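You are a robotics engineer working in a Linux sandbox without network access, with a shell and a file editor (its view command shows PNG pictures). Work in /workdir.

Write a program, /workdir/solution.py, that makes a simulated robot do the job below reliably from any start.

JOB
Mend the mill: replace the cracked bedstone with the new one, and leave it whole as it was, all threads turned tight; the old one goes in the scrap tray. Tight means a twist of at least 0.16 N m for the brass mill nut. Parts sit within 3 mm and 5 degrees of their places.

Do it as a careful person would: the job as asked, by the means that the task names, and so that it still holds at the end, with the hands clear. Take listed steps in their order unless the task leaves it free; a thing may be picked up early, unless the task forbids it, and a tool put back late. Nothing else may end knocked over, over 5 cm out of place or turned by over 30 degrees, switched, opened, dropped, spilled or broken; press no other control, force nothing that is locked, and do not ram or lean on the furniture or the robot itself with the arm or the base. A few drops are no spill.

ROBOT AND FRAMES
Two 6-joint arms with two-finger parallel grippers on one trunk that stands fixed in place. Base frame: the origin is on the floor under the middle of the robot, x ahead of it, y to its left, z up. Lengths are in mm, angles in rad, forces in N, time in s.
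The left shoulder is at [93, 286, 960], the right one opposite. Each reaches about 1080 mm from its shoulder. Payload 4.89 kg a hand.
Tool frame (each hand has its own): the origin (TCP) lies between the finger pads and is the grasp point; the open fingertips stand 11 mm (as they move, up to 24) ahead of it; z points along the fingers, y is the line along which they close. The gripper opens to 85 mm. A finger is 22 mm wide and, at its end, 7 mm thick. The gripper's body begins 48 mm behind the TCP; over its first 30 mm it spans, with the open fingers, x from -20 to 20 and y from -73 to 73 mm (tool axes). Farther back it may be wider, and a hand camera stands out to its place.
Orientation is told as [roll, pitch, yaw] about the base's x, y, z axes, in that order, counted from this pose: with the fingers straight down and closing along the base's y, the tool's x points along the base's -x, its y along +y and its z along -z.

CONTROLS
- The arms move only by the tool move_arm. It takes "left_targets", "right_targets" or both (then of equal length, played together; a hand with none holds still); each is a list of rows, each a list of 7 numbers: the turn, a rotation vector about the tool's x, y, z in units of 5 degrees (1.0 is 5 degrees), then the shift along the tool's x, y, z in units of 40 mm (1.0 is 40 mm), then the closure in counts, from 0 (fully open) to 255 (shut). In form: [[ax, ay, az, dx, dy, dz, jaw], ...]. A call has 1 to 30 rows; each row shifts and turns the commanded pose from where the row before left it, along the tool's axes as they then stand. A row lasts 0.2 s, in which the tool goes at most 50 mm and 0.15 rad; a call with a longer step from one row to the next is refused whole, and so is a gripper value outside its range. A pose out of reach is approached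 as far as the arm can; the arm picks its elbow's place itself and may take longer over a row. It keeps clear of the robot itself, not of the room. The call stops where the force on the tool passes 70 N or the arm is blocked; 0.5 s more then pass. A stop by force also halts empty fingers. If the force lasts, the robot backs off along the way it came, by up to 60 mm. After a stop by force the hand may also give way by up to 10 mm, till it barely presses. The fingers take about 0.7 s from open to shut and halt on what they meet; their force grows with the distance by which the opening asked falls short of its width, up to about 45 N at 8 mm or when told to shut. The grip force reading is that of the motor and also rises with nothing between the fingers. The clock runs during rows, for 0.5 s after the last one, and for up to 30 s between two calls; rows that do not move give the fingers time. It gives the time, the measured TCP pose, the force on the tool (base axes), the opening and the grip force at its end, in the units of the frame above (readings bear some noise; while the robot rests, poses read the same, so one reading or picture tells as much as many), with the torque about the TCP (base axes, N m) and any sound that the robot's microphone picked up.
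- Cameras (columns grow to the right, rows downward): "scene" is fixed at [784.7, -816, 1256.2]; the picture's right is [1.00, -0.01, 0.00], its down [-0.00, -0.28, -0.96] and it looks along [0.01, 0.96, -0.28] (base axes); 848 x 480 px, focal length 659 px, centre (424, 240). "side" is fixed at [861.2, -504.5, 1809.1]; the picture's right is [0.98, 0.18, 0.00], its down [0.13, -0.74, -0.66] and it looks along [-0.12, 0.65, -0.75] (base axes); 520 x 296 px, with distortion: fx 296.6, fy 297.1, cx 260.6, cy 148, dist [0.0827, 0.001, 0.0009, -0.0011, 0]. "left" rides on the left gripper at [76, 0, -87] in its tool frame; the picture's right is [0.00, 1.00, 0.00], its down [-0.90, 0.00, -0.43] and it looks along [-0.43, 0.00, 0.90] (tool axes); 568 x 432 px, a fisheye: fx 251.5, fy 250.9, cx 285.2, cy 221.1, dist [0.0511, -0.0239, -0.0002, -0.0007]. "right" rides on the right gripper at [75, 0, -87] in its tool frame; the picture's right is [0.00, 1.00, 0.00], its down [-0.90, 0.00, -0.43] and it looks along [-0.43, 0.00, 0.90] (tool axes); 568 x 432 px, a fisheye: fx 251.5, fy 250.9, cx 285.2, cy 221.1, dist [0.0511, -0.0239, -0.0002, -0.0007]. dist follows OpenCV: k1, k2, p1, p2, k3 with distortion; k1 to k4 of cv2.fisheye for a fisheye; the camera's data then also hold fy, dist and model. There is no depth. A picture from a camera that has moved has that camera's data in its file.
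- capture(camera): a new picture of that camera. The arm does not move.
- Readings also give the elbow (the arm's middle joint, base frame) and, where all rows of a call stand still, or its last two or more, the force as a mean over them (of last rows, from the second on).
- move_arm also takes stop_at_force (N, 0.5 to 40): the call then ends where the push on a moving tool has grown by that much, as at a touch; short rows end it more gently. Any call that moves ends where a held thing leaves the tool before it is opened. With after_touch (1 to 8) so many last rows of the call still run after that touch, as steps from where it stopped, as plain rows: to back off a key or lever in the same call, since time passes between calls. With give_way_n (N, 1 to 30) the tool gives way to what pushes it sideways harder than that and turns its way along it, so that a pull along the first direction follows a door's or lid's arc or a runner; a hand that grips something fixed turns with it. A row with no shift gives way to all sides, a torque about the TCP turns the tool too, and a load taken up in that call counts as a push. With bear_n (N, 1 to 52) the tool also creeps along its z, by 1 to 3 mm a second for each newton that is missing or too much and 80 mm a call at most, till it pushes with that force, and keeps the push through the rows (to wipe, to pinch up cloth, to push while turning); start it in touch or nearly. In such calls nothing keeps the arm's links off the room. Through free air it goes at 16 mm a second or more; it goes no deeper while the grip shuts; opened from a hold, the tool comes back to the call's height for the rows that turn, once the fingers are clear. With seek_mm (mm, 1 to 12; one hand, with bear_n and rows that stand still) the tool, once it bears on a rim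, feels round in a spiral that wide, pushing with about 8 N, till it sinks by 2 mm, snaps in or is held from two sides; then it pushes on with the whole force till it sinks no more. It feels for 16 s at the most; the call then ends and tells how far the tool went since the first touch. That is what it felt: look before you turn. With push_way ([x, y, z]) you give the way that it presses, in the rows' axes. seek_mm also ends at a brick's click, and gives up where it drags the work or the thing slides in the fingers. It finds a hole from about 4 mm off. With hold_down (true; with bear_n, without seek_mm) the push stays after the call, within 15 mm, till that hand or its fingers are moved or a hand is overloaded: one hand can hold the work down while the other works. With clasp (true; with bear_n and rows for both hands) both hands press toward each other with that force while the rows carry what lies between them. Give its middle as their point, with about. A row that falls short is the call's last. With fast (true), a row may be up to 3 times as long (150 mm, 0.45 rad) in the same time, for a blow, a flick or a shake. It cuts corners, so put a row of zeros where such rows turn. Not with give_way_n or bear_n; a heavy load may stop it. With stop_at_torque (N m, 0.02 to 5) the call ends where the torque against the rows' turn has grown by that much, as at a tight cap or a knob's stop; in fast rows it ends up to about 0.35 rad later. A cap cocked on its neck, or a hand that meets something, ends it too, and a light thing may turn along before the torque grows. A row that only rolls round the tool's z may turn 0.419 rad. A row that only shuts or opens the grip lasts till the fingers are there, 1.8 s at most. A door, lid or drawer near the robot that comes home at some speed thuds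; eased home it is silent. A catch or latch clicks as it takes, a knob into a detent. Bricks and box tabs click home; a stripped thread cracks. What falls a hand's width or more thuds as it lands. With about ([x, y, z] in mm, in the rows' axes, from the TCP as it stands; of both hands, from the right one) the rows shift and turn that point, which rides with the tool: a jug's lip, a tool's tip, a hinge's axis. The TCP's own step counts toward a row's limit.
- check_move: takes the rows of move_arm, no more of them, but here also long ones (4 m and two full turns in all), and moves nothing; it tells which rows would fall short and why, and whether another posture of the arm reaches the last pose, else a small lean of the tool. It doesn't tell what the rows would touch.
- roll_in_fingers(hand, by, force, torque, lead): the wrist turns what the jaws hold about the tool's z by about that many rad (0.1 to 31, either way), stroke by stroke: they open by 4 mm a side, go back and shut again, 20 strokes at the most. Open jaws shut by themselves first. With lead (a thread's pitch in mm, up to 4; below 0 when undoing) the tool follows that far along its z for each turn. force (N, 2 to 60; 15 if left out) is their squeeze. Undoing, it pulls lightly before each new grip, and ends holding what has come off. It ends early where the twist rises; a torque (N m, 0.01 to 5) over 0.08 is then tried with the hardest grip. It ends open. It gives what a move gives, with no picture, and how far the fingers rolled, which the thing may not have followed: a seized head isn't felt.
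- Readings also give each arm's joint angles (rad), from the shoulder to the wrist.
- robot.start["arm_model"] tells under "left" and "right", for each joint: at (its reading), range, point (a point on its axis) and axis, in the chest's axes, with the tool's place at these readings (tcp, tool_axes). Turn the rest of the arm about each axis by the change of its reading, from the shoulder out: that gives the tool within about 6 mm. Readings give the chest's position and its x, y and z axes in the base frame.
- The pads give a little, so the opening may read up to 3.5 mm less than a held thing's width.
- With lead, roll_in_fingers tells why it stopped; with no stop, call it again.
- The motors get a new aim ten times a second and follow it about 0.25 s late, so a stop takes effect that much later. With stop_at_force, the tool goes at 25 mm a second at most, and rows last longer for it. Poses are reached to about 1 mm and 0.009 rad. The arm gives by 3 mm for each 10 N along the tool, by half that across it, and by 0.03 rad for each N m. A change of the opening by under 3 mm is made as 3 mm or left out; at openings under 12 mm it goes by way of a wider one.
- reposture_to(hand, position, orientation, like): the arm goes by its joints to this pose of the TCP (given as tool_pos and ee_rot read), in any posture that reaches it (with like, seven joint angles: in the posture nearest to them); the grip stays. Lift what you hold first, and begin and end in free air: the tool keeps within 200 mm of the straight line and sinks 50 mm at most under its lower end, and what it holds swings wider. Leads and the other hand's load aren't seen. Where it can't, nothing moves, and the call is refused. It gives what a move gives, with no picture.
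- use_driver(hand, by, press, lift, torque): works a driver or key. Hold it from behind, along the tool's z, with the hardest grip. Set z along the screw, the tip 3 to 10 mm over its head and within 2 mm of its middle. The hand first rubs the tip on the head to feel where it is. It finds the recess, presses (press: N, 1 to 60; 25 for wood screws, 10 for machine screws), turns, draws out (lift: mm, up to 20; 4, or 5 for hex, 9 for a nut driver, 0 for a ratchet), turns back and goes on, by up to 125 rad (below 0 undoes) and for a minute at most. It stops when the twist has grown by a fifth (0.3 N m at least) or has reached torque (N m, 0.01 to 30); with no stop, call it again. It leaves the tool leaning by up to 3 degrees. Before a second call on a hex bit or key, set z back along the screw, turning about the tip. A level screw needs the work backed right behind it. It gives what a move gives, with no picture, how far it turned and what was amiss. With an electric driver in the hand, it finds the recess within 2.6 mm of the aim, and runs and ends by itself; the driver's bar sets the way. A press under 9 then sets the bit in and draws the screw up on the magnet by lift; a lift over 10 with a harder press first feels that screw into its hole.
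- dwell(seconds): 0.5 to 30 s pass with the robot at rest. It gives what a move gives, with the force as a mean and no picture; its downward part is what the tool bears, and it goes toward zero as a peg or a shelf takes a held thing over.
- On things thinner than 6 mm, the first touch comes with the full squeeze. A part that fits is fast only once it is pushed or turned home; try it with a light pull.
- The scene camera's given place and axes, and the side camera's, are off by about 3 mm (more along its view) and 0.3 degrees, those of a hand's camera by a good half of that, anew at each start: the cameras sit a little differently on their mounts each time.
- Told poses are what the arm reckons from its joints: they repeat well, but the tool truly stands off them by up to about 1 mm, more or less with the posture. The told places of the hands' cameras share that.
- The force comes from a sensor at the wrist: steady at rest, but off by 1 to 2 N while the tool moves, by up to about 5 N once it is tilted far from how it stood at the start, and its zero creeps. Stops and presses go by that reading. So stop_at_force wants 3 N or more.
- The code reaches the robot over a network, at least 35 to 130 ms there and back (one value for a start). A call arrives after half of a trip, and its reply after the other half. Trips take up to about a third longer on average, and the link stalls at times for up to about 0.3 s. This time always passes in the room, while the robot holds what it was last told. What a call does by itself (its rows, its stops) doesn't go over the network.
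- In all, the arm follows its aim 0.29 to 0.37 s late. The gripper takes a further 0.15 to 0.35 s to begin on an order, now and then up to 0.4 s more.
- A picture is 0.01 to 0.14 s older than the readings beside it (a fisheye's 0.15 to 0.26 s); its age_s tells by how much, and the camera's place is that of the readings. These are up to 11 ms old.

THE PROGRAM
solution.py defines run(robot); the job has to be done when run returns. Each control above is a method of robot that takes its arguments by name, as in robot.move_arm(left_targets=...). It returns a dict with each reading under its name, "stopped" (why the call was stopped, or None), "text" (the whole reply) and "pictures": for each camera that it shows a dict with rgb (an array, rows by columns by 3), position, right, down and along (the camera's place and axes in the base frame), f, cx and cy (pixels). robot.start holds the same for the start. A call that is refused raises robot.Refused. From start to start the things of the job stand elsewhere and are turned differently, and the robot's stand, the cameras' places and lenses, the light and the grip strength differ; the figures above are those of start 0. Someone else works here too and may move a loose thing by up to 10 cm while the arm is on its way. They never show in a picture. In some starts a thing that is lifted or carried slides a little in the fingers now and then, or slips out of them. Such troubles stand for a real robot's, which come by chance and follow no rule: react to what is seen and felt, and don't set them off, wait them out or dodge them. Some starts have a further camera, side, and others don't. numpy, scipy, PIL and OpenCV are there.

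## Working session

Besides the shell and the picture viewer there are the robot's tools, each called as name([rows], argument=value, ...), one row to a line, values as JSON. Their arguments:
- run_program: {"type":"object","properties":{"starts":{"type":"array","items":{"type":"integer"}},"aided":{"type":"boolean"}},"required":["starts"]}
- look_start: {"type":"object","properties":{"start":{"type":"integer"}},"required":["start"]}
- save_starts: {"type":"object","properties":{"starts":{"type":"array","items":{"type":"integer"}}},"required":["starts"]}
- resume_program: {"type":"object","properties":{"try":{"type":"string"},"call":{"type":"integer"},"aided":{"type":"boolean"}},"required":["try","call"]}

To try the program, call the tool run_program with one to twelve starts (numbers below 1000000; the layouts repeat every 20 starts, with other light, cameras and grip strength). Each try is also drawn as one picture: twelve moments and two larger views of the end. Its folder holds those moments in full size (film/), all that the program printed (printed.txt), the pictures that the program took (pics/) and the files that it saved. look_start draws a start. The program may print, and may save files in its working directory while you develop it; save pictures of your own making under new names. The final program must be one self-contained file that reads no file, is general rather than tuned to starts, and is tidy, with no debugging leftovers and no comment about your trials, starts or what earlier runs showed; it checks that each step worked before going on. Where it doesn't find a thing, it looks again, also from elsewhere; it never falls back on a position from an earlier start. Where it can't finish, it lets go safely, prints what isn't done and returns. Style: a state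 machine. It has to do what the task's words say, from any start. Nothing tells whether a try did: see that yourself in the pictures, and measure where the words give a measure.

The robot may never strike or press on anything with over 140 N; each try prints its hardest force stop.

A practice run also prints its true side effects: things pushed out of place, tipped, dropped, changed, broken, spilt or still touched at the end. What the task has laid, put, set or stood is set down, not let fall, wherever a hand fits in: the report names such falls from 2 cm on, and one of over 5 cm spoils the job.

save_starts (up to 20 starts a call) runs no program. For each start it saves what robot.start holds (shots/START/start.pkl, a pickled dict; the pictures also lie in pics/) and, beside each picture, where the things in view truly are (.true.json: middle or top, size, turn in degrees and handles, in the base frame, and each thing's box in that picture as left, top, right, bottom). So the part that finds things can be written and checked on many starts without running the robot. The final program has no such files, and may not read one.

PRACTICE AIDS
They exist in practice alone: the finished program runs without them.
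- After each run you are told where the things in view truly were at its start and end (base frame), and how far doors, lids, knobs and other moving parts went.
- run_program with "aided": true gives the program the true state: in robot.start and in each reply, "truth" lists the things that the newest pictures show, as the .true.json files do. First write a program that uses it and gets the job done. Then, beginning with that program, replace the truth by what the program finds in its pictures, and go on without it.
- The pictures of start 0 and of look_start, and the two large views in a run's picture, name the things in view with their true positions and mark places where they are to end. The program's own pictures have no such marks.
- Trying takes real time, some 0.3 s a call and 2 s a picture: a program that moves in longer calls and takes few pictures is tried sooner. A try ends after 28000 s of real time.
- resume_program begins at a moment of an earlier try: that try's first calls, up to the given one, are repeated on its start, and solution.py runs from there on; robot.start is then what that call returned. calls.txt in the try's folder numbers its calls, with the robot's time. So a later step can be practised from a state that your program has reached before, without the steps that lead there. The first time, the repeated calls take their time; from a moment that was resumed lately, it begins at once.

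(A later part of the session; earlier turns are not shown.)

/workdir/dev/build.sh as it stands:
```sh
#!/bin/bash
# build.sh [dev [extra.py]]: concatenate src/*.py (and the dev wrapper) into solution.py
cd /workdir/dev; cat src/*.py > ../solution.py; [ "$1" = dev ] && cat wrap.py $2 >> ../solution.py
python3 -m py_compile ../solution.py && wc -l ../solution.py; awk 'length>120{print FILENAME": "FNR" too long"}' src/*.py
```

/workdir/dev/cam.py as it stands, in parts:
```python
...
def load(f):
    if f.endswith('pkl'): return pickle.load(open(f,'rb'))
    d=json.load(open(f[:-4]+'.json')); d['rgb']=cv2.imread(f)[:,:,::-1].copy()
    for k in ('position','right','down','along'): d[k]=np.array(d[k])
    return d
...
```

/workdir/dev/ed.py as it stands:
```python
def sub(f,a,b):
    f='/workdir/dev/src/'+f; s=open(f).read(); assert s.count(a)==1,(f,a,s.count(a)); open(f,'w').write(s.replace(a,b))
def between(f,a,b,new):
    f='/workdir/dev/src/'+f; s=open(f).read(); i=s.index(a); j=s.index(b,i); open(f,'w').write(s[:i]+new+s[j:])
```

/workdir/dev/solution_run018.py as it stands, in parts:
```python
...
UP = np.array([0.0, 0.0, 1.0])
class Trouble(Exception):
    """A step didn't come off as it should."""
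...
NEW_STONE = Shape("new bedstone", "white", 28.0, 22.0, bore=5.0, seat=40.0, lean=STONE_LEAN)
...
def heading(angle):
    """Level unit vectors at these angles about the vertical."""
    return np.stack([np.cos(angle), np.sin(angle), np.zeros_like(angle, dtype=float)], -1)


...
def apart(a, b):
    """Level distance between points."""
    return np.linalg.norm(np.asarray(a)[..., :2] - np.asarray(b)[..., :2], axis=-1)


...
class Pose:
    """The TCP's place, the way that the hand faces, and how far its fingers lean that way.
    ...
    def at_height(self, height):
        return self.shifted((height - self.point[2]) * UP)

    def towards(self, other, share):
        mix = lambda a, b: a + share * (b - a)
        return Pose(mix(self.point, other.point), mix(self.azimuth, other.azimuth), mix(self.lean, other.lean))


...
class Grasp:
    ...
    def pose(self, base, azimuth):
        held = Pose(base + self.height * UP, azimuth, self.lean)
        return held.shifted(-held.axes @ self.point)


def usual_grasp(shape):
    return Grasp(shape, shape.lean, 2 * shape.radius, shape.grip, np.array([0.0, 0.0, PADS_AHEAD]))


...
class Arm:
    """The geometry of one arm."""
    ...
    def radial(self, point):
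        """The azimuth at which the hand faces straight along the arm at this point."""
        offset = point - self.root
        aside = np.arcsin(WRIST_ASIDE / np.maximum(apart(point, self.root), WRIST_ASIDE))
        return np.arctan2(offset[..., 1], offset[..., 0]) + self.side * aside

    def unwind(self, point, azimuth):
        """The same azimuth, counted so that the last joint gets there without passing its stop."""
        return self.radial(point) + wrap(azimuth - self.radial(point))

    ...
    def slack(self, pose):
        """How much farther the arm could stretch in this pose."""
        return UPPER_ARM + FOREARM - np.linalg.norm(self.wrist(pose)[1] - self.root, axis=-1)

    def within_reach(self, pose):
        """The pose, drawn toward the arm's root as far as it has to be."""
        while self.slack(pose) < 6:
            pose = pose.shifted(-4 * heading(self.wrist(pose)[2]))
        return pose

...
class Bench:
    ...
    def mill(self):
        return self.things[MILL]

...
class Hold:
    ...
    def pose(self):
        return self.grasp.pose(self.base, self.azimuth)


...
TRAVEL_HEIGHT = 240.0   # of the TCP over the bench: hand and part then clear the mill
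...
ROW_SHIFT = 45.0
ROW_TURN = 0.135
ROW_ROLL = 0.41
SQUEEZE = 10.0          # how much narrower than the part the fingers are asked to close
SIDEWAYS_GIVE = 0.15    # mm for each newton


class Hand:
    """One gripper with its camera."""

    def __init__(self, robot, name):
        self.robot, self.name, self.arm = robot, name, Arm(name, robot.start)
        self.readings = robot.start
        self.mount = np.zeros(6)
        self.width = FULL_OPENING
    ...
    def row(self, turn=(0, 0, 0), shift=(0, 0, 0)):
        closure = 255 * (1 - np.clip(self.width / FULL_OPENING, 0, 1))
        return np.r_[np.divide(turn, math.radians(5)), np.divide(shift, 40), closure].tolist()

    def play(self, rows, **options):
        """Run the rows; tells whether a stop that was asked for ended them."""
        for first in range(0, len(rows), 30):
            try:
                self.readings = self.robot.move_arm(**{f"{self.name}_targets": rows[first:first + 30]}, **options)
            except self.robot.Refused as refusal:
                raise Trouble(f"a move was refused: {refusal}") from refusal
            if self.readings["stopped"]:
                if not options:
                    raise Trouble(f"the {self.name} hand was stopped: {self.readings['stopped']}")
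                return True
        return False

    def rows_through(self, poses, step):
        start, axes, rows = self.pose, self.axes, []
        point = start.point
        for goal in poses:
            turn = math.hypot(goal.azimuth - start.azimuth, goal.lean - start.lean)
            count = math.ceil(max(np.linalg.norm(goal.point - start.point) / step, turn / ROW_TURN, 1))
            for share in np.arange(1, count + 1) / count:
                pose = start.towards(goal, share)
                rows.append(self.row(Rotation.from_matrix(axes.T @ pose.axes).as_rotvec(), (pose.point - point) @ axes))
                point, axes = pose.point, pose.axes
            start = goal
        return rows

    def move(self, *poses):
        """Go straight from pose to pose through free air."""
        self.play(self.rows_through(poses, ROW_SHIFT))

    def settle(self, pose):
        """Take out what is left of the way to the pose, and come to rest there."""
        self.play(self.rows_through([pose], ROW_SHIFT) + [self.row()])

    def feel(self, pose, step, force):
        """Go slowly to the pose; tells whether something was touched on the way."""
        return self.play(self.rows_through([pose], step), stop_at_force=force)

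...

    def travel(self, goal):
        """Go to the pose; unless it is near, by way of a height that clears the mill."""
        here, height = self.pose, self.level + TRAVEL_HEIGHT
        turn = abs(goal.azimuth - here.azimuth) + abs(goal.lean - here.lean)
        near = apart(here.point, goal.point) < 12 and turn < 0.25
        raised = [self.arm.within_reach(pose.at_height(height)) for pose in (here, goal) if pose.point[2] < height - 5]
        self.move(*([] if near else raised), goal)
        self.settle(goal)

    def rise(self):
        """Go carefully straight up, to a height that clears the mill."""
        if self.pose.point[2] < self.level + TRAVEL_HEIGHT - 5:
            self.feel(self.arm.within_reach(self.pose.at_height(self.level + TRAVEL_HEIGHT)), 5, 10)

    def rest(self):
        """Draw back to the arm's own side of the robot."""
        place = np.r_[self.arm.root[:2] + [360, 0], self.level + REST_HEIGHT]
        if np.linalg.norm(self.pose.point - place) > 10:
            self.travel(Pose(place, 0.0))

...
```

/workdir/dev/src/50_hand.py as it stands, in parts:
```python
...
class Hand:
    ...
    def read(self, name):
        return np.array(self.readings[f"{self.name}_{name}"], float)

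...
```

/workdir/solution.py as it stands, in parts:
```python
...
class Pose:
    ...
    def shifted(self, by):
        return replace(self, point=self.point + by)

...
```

```bash
cd /workdir/dev && cat > u21.py <<'E'
import pickle,glob,re,collections
for r in sorted(glob.glob('/workdir/runs/0[012]*/log.pkl')):
    if int(r.split('/')[-2][:3])<10: continue
    L=pickle.load(open(r,'rb')); c=collections.Counter()
    for e in L:
        if e['kind']!='call': se=e; continue
        for l in e['reply'].get('text','').splitlines():
            if 'leant' in l or 'blocked' in l: c[se['name']]+=1
    if c: print(r.split('/')[-2],dict(c))
E
python3 u21.py
cat > u22.py <<'E'
from vt import *
st=pickle.load(open('/workdir/runs/020_start206/start.pkl','rb'))
class R: start=st
h=Hand(R,'right')
for p,r in (([762.2, 68.6, 1038.8],[0.0, -0.04, -1.58]),([772.2, 61.8, 1019.4],[0.005, -0.108, -1.382])):
    h.readings=dict(st,right_tool_pos=p,right_ee_rot=r); print(h.pose,h.arm.slack(h.pose))
a=h.arm; c=np.array([909,35,800.]); az=float(a.radial(c))-2.1
here=a.within_reach(Pose(c-60*heading(az)+240*UP,az)); print(here,a.slack(here))
g=usual_grasp(NEW_STONE).pose(c,0.35).at_height(1040); g=a.within_reach(g)
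print([round(float(a.slack(here.towards(g,s)))) for s in np.linspace(0,1,17)])
E
python3 u22.py
```

```text
010_start87 {'lay_down': 4}
011_start89 {'lay_down': 4}
011_start91 {'approach': 2, 'grip': 1, 'lift': 1}
011_start94 {'lay_down': 2, 'recover': 1}
Pose(point=array([ 762.2,   68.6, 1038.8]), azimuth=-1.58, lean=0.04) 0.11406158414979473
Pose(point=array([ 772.2,   61.8, 1019.4]), azimuth=-1.381461044708832, lean=0.1080026635333718) -1.2450005385495615
Pose(point=array([ 779.8,   34.2, 1040. ]), azimuth=-1.7476926889540614, lean=0.0) 9.525705889926826
[10, -3, -13, -20, -23, -23, -20, -13, -5, 6, 19, 32, 44, 56, 67, 76, 82]
```

```bash
cd /workdir/dev && python3 - <<'E'
from ed import sub, between
sub('50_hand.py','''SIDEWAYS_GIVE = 0.15    # mm for each newton

''','''SIDEWAYS_GIVE = 0.15    # mm for each newton


def steps(start, goal, shift):
    """Poses on the straight way to the goal, one for each row."""
    turn = math.hypot(goal.azimuth - start.azimuth, goal.lean - start.lean)
    count = math.ceil(max(np.linalg.norm(goal.point - start.point) / shift, turn / ROW_TURN, 1))
    return [start.towards(goal, share) for share in np.arange(1, count + 1) / count]

''')
sub('50_hand.py','''ROW_TURN = 0.135
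''','''ROW_TURN = 0.135
MOST_ROW_TURN = 0.149
''')
sub('50_hand.py','''                return True
        return False

    def rows_through''','''                return True
            if "out of reach" in self.readings["text"]:
                raise Trouble(f"the {self.name} arm fell short")
        return False

    def rows_through''')
between('50_hand.py','    def rows_through(','    def move(','''    def rows_through(self, poses, step):
        """Rows from the measured pose through these; a hand that stands askew gets the rows it needs to come round."""
        point, axes, rows = self.pose.point, self.axes, []
        for start, goal in zip([self.pose, *poses], poses):
            for pose in steps(start, goal, step):
                turn = Rotation.from_matrix(axes.T @ pose.axes).as_rotvec()
                count = 1 + int(np.linalg.norm(turn) / MOST_ROW_TURN)
                rows += [self.row(turn / count, (pose.point - point) @ axes)] + [self.row(turn / count)] * (count - 1)
                point, axes = pose.point, pose.axes
        return rows

''')
between('50_hand.py','    def travel(','    def rise(','''    def clear(self, pose):
        """The pose itself where it clears the mill, or else the nearest one over it that does."""
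        height = self.level + TRAVEL_HEIGHT
        return self.arm.within_reach(pose.at_height(height)) if pose.point[2] < height - 5 else pose

    def travel(self, goal):
        """Go to the pose; unless it is near, by a way that clears the mill and stays within reach."""
        here, way = self.pose, []
        if apart(here.point, goal.point) > 12 or abs(goal.azimuth - here.azimuth) + abs(goal.lean - here.lean) > 0.25:
            first, last = self.clear(here), self.clear(goal)
            across = [self.arm.within_reach(pose) for pose in steps(first, last, ROW_SHIFT)[:-1]]
            way = [pose for pose in (first, *across, last) if pose is not here and pose is not goal]
        self.move(*way, goal)
        self.settle(goal)

''')
between('50_hand.py','    def rise(','    def rest(','''    def rise(self):
        """Go carefully straight up, to a height that clears the mill."""
        here = self.pose
        if self.clear(here) is not here:
            self.feel(self.clear(here), 5, 10)

''')
E
./build.sh && cat > u23.py <<'E'
# offline: new travel vs old travel on an ideal arm
import sys,pickle,importlib.util,numpy as np,math
from scipy.spatial.transform import Rotation as Ro
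def mod(f):
    sp=importlib.util.spec_from_file_location(f.replace('/','_')[:-3],f); m=importlib.util.module_from_spec(sp); sys.modules[sp.name]=m; sp.loader.exec_module(m); return m
N,O=mod('/workdir/solution.py'),mod('/workdir/dev/solution_run018.py')
st=pickle.load(open('/workdir/runs/020_start206/start.pkl','rb')); TD=np.diag([-1.,1,-1])
class Fake:
    class Refused(Exception): pass
    def __init__(s,name,p,R): s.n,s.p,s.R=name,p.copy(),R.copy(); s.start=dict(st,**s.rd()); s.path=[]; s.calls=0
    def rd(s): return {s.n+'_tool_pos':s.p,s.n+'_ee_rot':Ro.from_matrix(s.R@TD).as_euler('xyz'),'stopped':None,'text':''}
    def move_arm(s,**k):
        rows=k[s.n+'_targets']; assert 1<=len(rows)<=30; s.calls+=1
        for r in rows:
            t,d=np.radians(5)*np.array(r[:3]),40*np.array(r[3:6])
            if np.linalg.norm(t)>0.15 or np.linalg.norm(d)>50: raise s.Refused('long')
            s.p=s.p+s.R@d; s.R=s.R@Ro.from_rotvec(t).as_matrix(); s.path.append((s.p,s.R))
        return dict(st,**s.rd())
rng=np.random.default_rng(0); res={'N':[],'O':[]}; same=0; tot=0
for i in range(1500):
    name=['left','right'][i%2]; arm=N.Arm(name,st)
    def rp():
        p=np.array([rng.uniform(500,1050),rng.uniform(-500,500),rng.choice([830,890,990,1040,1100])])
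        lean=rng.choice([0,0,.35,.75,-.78]); return N.Pose(p,float(arm.radial(p))+rng.uniform(-1,1)*(2.7-2*abs(lean)),lean)
    a,b=[arm.within_reach(rp()) for _ in 'ab']
    a,b=[N.Pose(q.point,float(arm.unwind(q.point,q.azimuth)),q.lean) for q in (a,b)]
    skew=Ro.from_rotvec([rng.choice([0,0,0,0.3]),0,0]).as_matrix(); out={}
    for k,M in (('N',N),('O',O)):
        f=Fake(name,a.point,a.axes@skew); h=M.Hand(f,name)
        try: h.travel(M.Pose(b.point,b.azimuth,b.lean))
        except M.Trouble: res[k].append((np.nan,0,0,0)); continue
        sl=[]
        for p,R in f.path:
            h.readings=dict(st,**{name+'_tool_pos':p,name+'_ee_rot':Ro.from_matrix(R@TD).as_euler('xyz')}); sl.append(float(h.arm.slack(h.pose)))
        res[k].append((min(sl),len(f.path),np.linalg.norm(f.p-b.point),np.abs(f.R-b.axes).max())); out[k]=np.array([p for p,_ in f.path])
    if 'O' in out and res['O'][-1][0]>=6: tot+=1; same+=out['N'].shape==out['O'].shape and np.allclose(out['N'],out['O'],atol=1e-6)
for k,v in res.items():
    v=np.array(v); print(k,'refused',np.isnan(v[:,0]).sum(),'min slack',np.nanmin(v[:,0]).round(1),'n<0',(v[:,0]<0).sum(),'end err',v[:,2].max().round(4),v[:,3].max().round(5))
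print('identical where old was within reach',same,tot)
E
python3 u23.py
```

```text
1646 ../solution.py
N refused 0 min slack -24.0 n<0 27 end err 0.0 0.0
O refused 380 min slack -84.5 n<0 95 end err 0.0 0.0
identical where old was within reach 989 989
```

```bash
cd /workdir/dev && sed -i 's|        res\[k\].append((min(sl),len|        if k=="N" and min(sl)<0: print(name,a.point.round(),round(a.azimuth-float(arm.radial(a.point)),2),a.lean,"->",b.point.round(),round(b.azimuth-float(arm.radial(b.point)),2),b.lean,"skew",round(abs(skew[1,2]),1),np.round(sl).astype(int).tolist()[:40])\n&|' u23.py && python3 u23.py | cut -c1-250 | head -30
```

```text
right [688. 383. 990.] -0.45 0.75 -> [ 648.  363. 1040.] 0.03 0.75 skew 0.3 [-2, -2, 6, 20, 32, 42, 51, 57, 62, 62, 62]
right [ 601.   46. 1040.] -0.69 -0.78 -> [ 436.  341. 1040.] -1.49 0.35 skew 0.3 [-4, 8, 22, 40, 54, 63, 65, 61, 50, 32, 8, 8, 8]
right [ 529.  159. 1040.] -0.91 -0.78 -> [ 853. -327.  990.] 0.98 0.0 skew 0.3 [-10, -10, 8, 7, 7, 8, 9, 8, 7, 11, 15, 26, 37, 47, 55, 62, 64, 63, 58, 68, 78, 78, 78]
right [ 806. -318.  890.] -0.64 -0.78 -> [ 860. -194.  990.] -1.56 0.35 skew 0.3 [-11, -12, -4, 3, 6, 20, 34, 47, 59, 68, 74, 76, 73, 66, 54, 37, 17, 26, 35, 35, 35]
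right [ 749. -201.  890.] -0.32 -0.78 -> [ 684.  147. 1040.] -1.43 0.35 skew 0.3 [-5, -6, 0, 4, 6, 21, 37, 53, 67, 77, 83, 84, 77, 64, 44, 18, 18, 18]
left [773. 296. 830.] -0.5 -0.78 -> [826. 393. 990.] 1.75 0.0 skew 0.3 [-1, -1, 5, 8, 10, 8, 10, 13, 19, 26, 35, 44, 55, 65, 76, 85, 93, 100, 104, 107, 106, 103, 97, 88, 99, 109, 109, 109]
left [ 652.   46. 1040.] -0.89 -0.78 -> [ 666. -258.  830.] -1.08 0.0 skew 0.3 [-1, 9, 8, 6, 8, 8, 11, 11, 10, 7, 12, 15, 15, 14, 9, 9, 9]
left [ 558. -275. 1040.] -0.52 0.0 -> [ 632. -313. 1040.] -0.57 0.35 skew 0.3 [-7, 2, 12, 16, 19, 19, 19]
left [ 749.  327. 1100.] -1.04 -0.78 -> [605. 103. 990.] -0.16 0.35 skew 0.3 [-2, 6, 33, 66, 101, 140, 180, 221, 262, 301, 314, 326, 326, 326]
left [582. -82. 830.] -0.53 -0.78 -> [782. 213. 890.] 0.37 0.75 skew 0.3 [0, -1, 5, 9, 10, 9, 26, 45, 64, 85, 106, 127, 148, 169, 189, 207, 224, 237, 248, 255, 258, 270, 279, 286, 290, 290, 290]
left [536. -98. 990.] -0.76 -0.78 -> [ 703. -138. 1040.] -0.07 0.0 skew 0.3 [-2, -2, 9, 6, 10, 8, 8, 9, 9, 9, 10, 10, 10]
right [757.  40. 830.] -1.1 -0.78 -> [ 723.  118. 1040.] -2.48 0.0 skew 0.3 [-24, -24, -14, -6, 1, 6, 9, 28, 46, 62, 74, 83, 88, 88, 84, 75, 63, 47, 28, 7, 7, 7]
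left [ 830. -259.  890.] -0.83 0.75 -> [ 652.   97. 1040.] 0.31 -0.78 skew 0.3 [-5, -5, 1, 5, 8, 25, 37, 46, 51, 52, 50, 46, 40, 33, 26, 18, 12, 7, 7, 9, 7, 7, 7, 7]
right [974.  13. 890.] -0.64 0.75 -> [ 849. -212.  890.] 0.46 0.75 skew 0.3 [-6, -5, 1, 7, 10, 44, 77, 107, 134, 158, 178, 195, 208, 217, 228, 237, 244, 248, 248, 248]
right [619.  44. 890.] -0.4 -0.78 -> [ 536. -439.  890.] -2.48 0.0 skew 0.3 [-5, -6, 1, 5, 6, 31, 57, 83, 109, 136, 162, 187, 212, 235, 257, 277, 295, 310, 324, 335, 343, 349, 353, 355, 355, 353, 349, 343, 336, 360, 383, 403, 421, 421, 421]
left [ 661. -359.  990.] -1.05 0.75 -> [ 579.   57. 1100.] 0.23 -0.78 skew 0.3 [-6, -5, 7, 28, 45, 58, 67, 73, 75, 74, 70, 65, 58, 50, 42, 34, 26, 20, 16, 13, 12, 13, 13, 13]
left [ 762.  -64. 1040.] 0.85 0.0 -> [872.  -7. 990.] 0.94 0.35 skew 0.3 [0, 5, 11, 10, 6, 7, 7, 7, 7]
right [407. 244. 990.] -0.8 -0.78 -> [802.  31. 830.] -0.32 0.75 skew 0.3 [-8, -9, 8, 21, 34, 49, 64, 79, 94, 109, 123, 135, 145, 151, 152, 163, 171, 177, 180, 180, 180, 180]
right [981.   8. 830.] -0.6 0.75 -> [ 768.  218. 1040.] -0.12 0.75 skew 0.3 [-3, -3, 3, 7, 8, 7, 25, 39, 52, 63, 71, 77, 81, 82, 82, 82]
left [ 503. -226.  830.] -1.07 -0.78 -> [512. 307. 830.] -0.06 -0.78 skew 0.3 [-16, -17, -8, -1, 4, 8, 9, 24, 39, 55, 72, 88, 104, 119, 133, 147, 158, 168, 176, 182, 203, 221, 236, 249, 259, 259, 259]
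right [ 804. -185.  990.] -1.0 -0.78 -> [544. -20. 990.] 2.33 0.0 skew 0.3 [-10, -10, 9, 9, 8, 10, 6, 9, 7, 11, 20, 31, 44, 57, 72, 87, 103, 119, 134, 149, 162, 175, 186, 195, 202, 208, 212, 213, 213, 211, 224, 236, 236, 236]
left [ 622.  -66. 1040.] -1.15 -0.78 -> [812. 462. 990.] 0.8 0.75 skew 0.3 [-9, -10, 10, 6, 8, 19, 35, 52, 70, 89, 107, 126, 145, 163, 179, 194, 206, 216, 224, 227, 228, 224, 217, 206, 214, 222, 222, 222]
left [ 608. -193. 1100.] -0.21 0.0 -> [ 836. -288.  890.] 0.13 0.75 skew 0.3 [-4, 6, 16, 21, 24, 25, 23, 17, 6, 10, 11, 10, 8, 8, 8]
right [520. 195. 890.] -0.74 -0.78 -> [733. 360. 890.] 0.75 0.75 skew 0.3 [-15, -15, -6, 1, 6, 10, 10, 10, 10, 9, 7, 7, 8, 15, 22, 26, 28, 26, 20, 9, 12, 13, 12, 10, 10, 10]
right [512. 438. 990.] -0.88 0.75 -> [ 652.  155. 1100.] -1.06 0.0 skew 0.3 [-6, -6, 9, 16, 20, 21, 21, 18, 14, 7, 7, 7]
right [472. 164. 890.] -0.24 -0.78 -> [ 775.  300. 1100.] 0.4 0.75 skew 0.3 [-1, -2, 3, 6, 7, 9, 9, 9, 8, 7, 8, 12, 16, 18, 18, 14, 7, 7, 7]
left [ 630.   65. 1040.] -0.62 -0.78 -> [ 323. -186. 1100.] 0.5 -0.78 skew 0.3 [0, -1, 8, 7, 8, 11, 13, 14, 14, 12, 9, 9, 9]
N refused 0 min slack -24.0 n<0 27 end err 0.0 0.0
O refused 380 min slack -84.5 n<0 95 end err 0.0 0.0
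identical where old was within reach 989 989
```

```bash
cd /workdir/dev && python3 - <<'E'
import pickle
st=pickle.load(open('/workdir/runs/020_start206/start.pkl','rb'))
open('rs1.py','w').write('''

# ======== throwaway harness
def run(robot):
    class R:
        start = dict(robot.start, arm_model=%r)
        Refused = robot.Refused
        move_arm = staticmethod(robot.move_arm)
    h = Hand(R, "right"); h.width = 72.0; a = h.arm; c = np.array([909, 35, 800.])
    def tell(s): print(s, h.read("tool_pos"), h.read("ee_rot"))
    h.rise(); tell("rise")
    az = float(a.radial(c)) - 2.1
    h.travel(a.within_reach(Pose(c - 60 * heading(az) + 240 * UP, az))); tell("look")
    g = usual_grasp(NEW_STONE).pose(c, 0.35).shifted(70 * UP)
    h.travel(g); tell("hover"); print(g.point)
''' % (st['arm_model'],))
E
cat src/*.py rs1.py > ../solution.py && python3 -m py_compile ../solution.py; sed -n 1,135p src/50_hand.py
```

```text
# ---------------------------------------------------------------- moving a hand

TRAVEL_HEIGHT = 240.0   # of the TCP over the bench: hand and part then clear the mill
REST_HEIGHT = 400.0
ROW_SHIFT = 45.0
ROW_TURN = 0.135
MOST_ROW_TURN = 0.149
ROW_ROLL = 0.41
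SQUEEZE = 10.0          # how much narrower than the part the fingers are asked to close
SIDEWAYS_GIVE = 0.15    # mm for each newton


def steps(start, goal, shift):
    """Poses on the straight way to the goal, one for each row."""
    turn = math.hypot(goal.azimuth - start.azimuth, goal.lean - start.lean)
    count = math.ceil(max(np.linalg.norm(goal.point - start.point) / shift, turn / ROW_TURN, 1))
    return [start.towards(goal, share) for share in np.arange(1, count + 1) / count]


class Hand:
    """One gripper with its camera."""

    def __init__(self, robot, name):
        self.robot, self.name, self.arm = robot, name, Arm(name, robot.start)
        self.readings = robot.start
        self.mount = np.zeros(6)
        self.width = FULL_OPENING
        self.level = NOMINAL_BENCH

    def read(self, name):
        return np.array(self.readings[f"{self.name}_{name}"], float)

    @property
    def axes(self):
        return Rotation.from_euler("xyz", self.read("ee_rot")).as_matrix() @ np.diag([-1.0, 1.0, -1.0])

    @property
    def pose(self):
        point, (_, across, fingers) = self.read("tool_pos"), self.axes.T
        azimuth = float(self.arm.unwind(point, math.atan2(-across[0], across[1])))
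        return Pose(point, azimuth, math.atan2(fingers @ heading(azimuth), -fingers[2]))

    def holds(self, grasp):
        return -5.0 - grasp.play < self.read("opening") - grasp.width < 3.0 and self.read("grip_force") > 10

    def row(self, turn=(0, 0, 0), shift=(0, 0, 0)):
        closure = 255 * (1 - np.clip(self.width / FULL_OPENING, 0, 1))
        return np.r_[np.divide(turn, math.radians(5)), np.divide(shift, 40), closure].tolist()

    def play(self, rows, **options):
        """Run the rows; tells whether a stop that was asked for ended them."""
        for first in range(0, len(rows), 30):
            try:
                self.readings = self.robot.move_arm(**{f"{self.name}_targets": rows[first:first + 30]}, **options)
            except self.robot.Refused as refusal:
                raise Trouble(f"a move was refused: {refusal}") from refusal
            if self.readings["stopped"]:
                if not options:
                    raise Trouble(f"the {self.name} hand was stopped: {self.readings['stopped']}")
                return True
            if "out of reach" in self.readings["text"]:
                raise Trouble(f"the {self.name} arm fell short")
        return False

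    def rows_through(self, poses, step):
        """Rows from the measured pose through these; a hand that stands askew gets the rows it needs to come round."""
        point, axes, rows = self.pose.point, self.axes, []
        for start, goal in zip([self.pose, *poses], poses):
            for pose in steps(start, goal, step):
                turn = Rotation.from_matrix(axes.T @ pose.axes).as_rotvec()
                count = 1 + int(np.linalg.norm(turn) / MOST_ROW_TURN)
                rows += [self.row(turn / count, (pose.point - point) @ axes)] + [self.row(turn / count)] * (count - 1)
                point, axes = pose.point, pose.axes
        return rows

    def move(self, *poses):
        """Go straight from pose to pose through free air."""
        self.play(self.rows_through(poses, ROW_SHIFT))

    def settle(self, pose):
        """Take out what is left of the way to the pose, and come to rest there."""
        self.play(self.rows_through([pose], ROW_SHIFT) + [self.row()])

    def feel(self, pose, step, force):
        """Go slowly to the pose; tells whether something was touched on the way."""
        return self.play(self.rows_through([pose], step), stop_at_force=force)

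    def nudge(self, shift):
        self.play([self.row(shift=shift @ self.axes)])

    def clear(self, pose):
        """The pose itself where it clears the mill, or else the nearest one over it that does."""
        height = self.level + TRAVEL_HEIGHT
        return self.arm.within_reach(pose.at_height(height)) if pose.point[2] < height - 5 else pose

    def travel(self, goal):
        """Go to the pose; unless it is near, by a way that clears the mill and stays within reach."""
        here, way = self.pose, []
        if apart(here.point, goal.point) > 12 or abs(goal.azimuth - here.azimuth) + abs(goal.lean - here.lean) > 0.25:
            first, last = self.clear(here), self.clear(goal)
            across = [self.arm.within_reach(pose) for pose in steps(first, last, ROW_SHIFT)[:-1]]
            way = [pose for pose in (first, *across, last) if pose is not here and pose is not goal]
        self.move(*way, goal)
        self.settle(goal)

    def rise(self):
        """Go carefully straight up, to a height that clears the mill."""
        here = self.pose
        if self.clear(here) is not here:
            self.feel(self.clear(here), 5, 10)

    def rest(self):
        """Draw back to the arm's own side of the robot."""
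        place = np.r_[self.arm.root[:2] + [360, 0], self.level + REST_HEIGHT]
        if np.linalg.norm(self.pose.point - place) > 10:
            self.travel(Pose(place, 0.0))

    def set_width(self, width):
        self.width = width
        self.play([self.row()])

    def grip(self, grasp):
        """Close on a part."""
        self.set_width(grasp.width - grasp.play - SQUEEZE)
        if not self.holds(grasp):
            raise Trouble(f"the {grasp.shape.name} isn't between the fingers")

    def give_way(self, unloaded):
        """Shift along a sideways force that has come since the `unloaded` reading."""
        push = (self.read("wrist_force") - unloaded) * [1, 1, 0]
        if np.linalg.norm(push) > 2.5:
            self.nudge(SIDEWAYS_GIVE * push)

    def roll_to(self, twist, pace=ROW_ROLL, height=None, **options):
        """Roll the upright hand to this twist from its radial azimuth.
```

resume_program(try="018_start206", call=50)

```text
start 206: the program ran to its end; ended at 106 s after 5 calls; force stops 0; side effects: none; picture: runs/023_start206/film.png
truly, at the start (base frame, mm): green mill middle [779.0, 186.0, 884.0], turned -75.0 degrees; bedstone middle [908.0, 36.0, 811.0], turned 109.0 degrees; red runner stone middle [779.0, 186.0, 873.0], turned -75.0 degrees; copper hopper middle [779.0, 186.0, 901.0], turned -75.0 degrees; steel collar middle [779.0, 186.0, 925.0], turned -75.0 degrees; green crank middle [787.0, 156.0, 953.0], turned -75.0 degrees; brass mill nut middle [779.0, 186.0, 963.0], turned -75.0 degrees; cracked bedstone middle [779.0, 186.0, 851.0], turned -75.0 degrees; scrap top [1015.0, -53.0, 804.0], turned 45.0 degrees; beech paint case middle [438.0, 523.0, 817.0], turned -45.0 degrees
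truly, at the end (base frame, mm): green mill middle [779.0, 186.0, 884.0], turned -75.0 degrees; bedstone middle [909.0, 35.0, 811.0], turned 94.0 degrees; red runner stone middle [779.0, 186.0, 873.0], turned -75.0 degrees; copper hopper middle [779.0, 186.0, 901.0], turned -75.0 degrees; steel collar middle [779.0, 186.0, 925.0], turned -75.0 degrees; green crank middle [787.0, 156.0, 953.0], turned -75.0 degrees; brass mill nut middle [779.0, 186.0, 963.0], turned -75.0 degrees; cracked bedstone middle [779.0, 186.0, 851.0], turned -75.0 degrees; scrap top [1015.0, -53.0, 804.0], turned 45.0 degrees; scrap tray middle [1015.0, -53.0, 811.0], turned 45.0 degrees; sanding block middle [1032.0, 198.0, 815.0], turned 45.0 degrees; sponge middle [1089.0, 141.0, 816.0]; teaspoon middle [1131.0, 92.0, 807.0], turned 45.0 degrees; agate burnisher middle [868.0, 289.0, 806.0], turned 135.0 degrees; varnish brush middle [898.0, 300.0, 806.0], turned 135.0 degrees; cloth drawer middle [1076.0, 12.0, 670.0], slid to 0.0 (shut 0.0, open 340.0)
truly, parts that move: card drawer slides from 0 (shut) to 340 (open) mm: 0 at the start, 0 to 0 on the way, 0 at the end; cloth drawer slides from 0 (shut) to 340 (open) mm: 0 at the start, 0 to 0 on the way, 0 at the end
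rise [ 781.6   44.7 1040. ] [ 0.    -0.464 -0.716]
look [ 779.8   34.1 1039.4] [-0.002 -0.002 -1.745]
hover [904.2  33.4 895. ] [-0.005 -0.751  0.356]
[903.87749719  33.13014051 895.35351095]
```

```bash
cd /workdir/dev && ./build.sh && cp ../solution.py solution_run024.py && rm -rf src_old8 && cp -r src src_old8 && md5sum ../solution.py && grep -cE "truth|pickle|open\(|_LOG|harness" ../solution.py
```

```text
1646 ../solution.py
93f6ebd7a24c0ac5764ca4df2ea7f09a  ../solution.py
0
```

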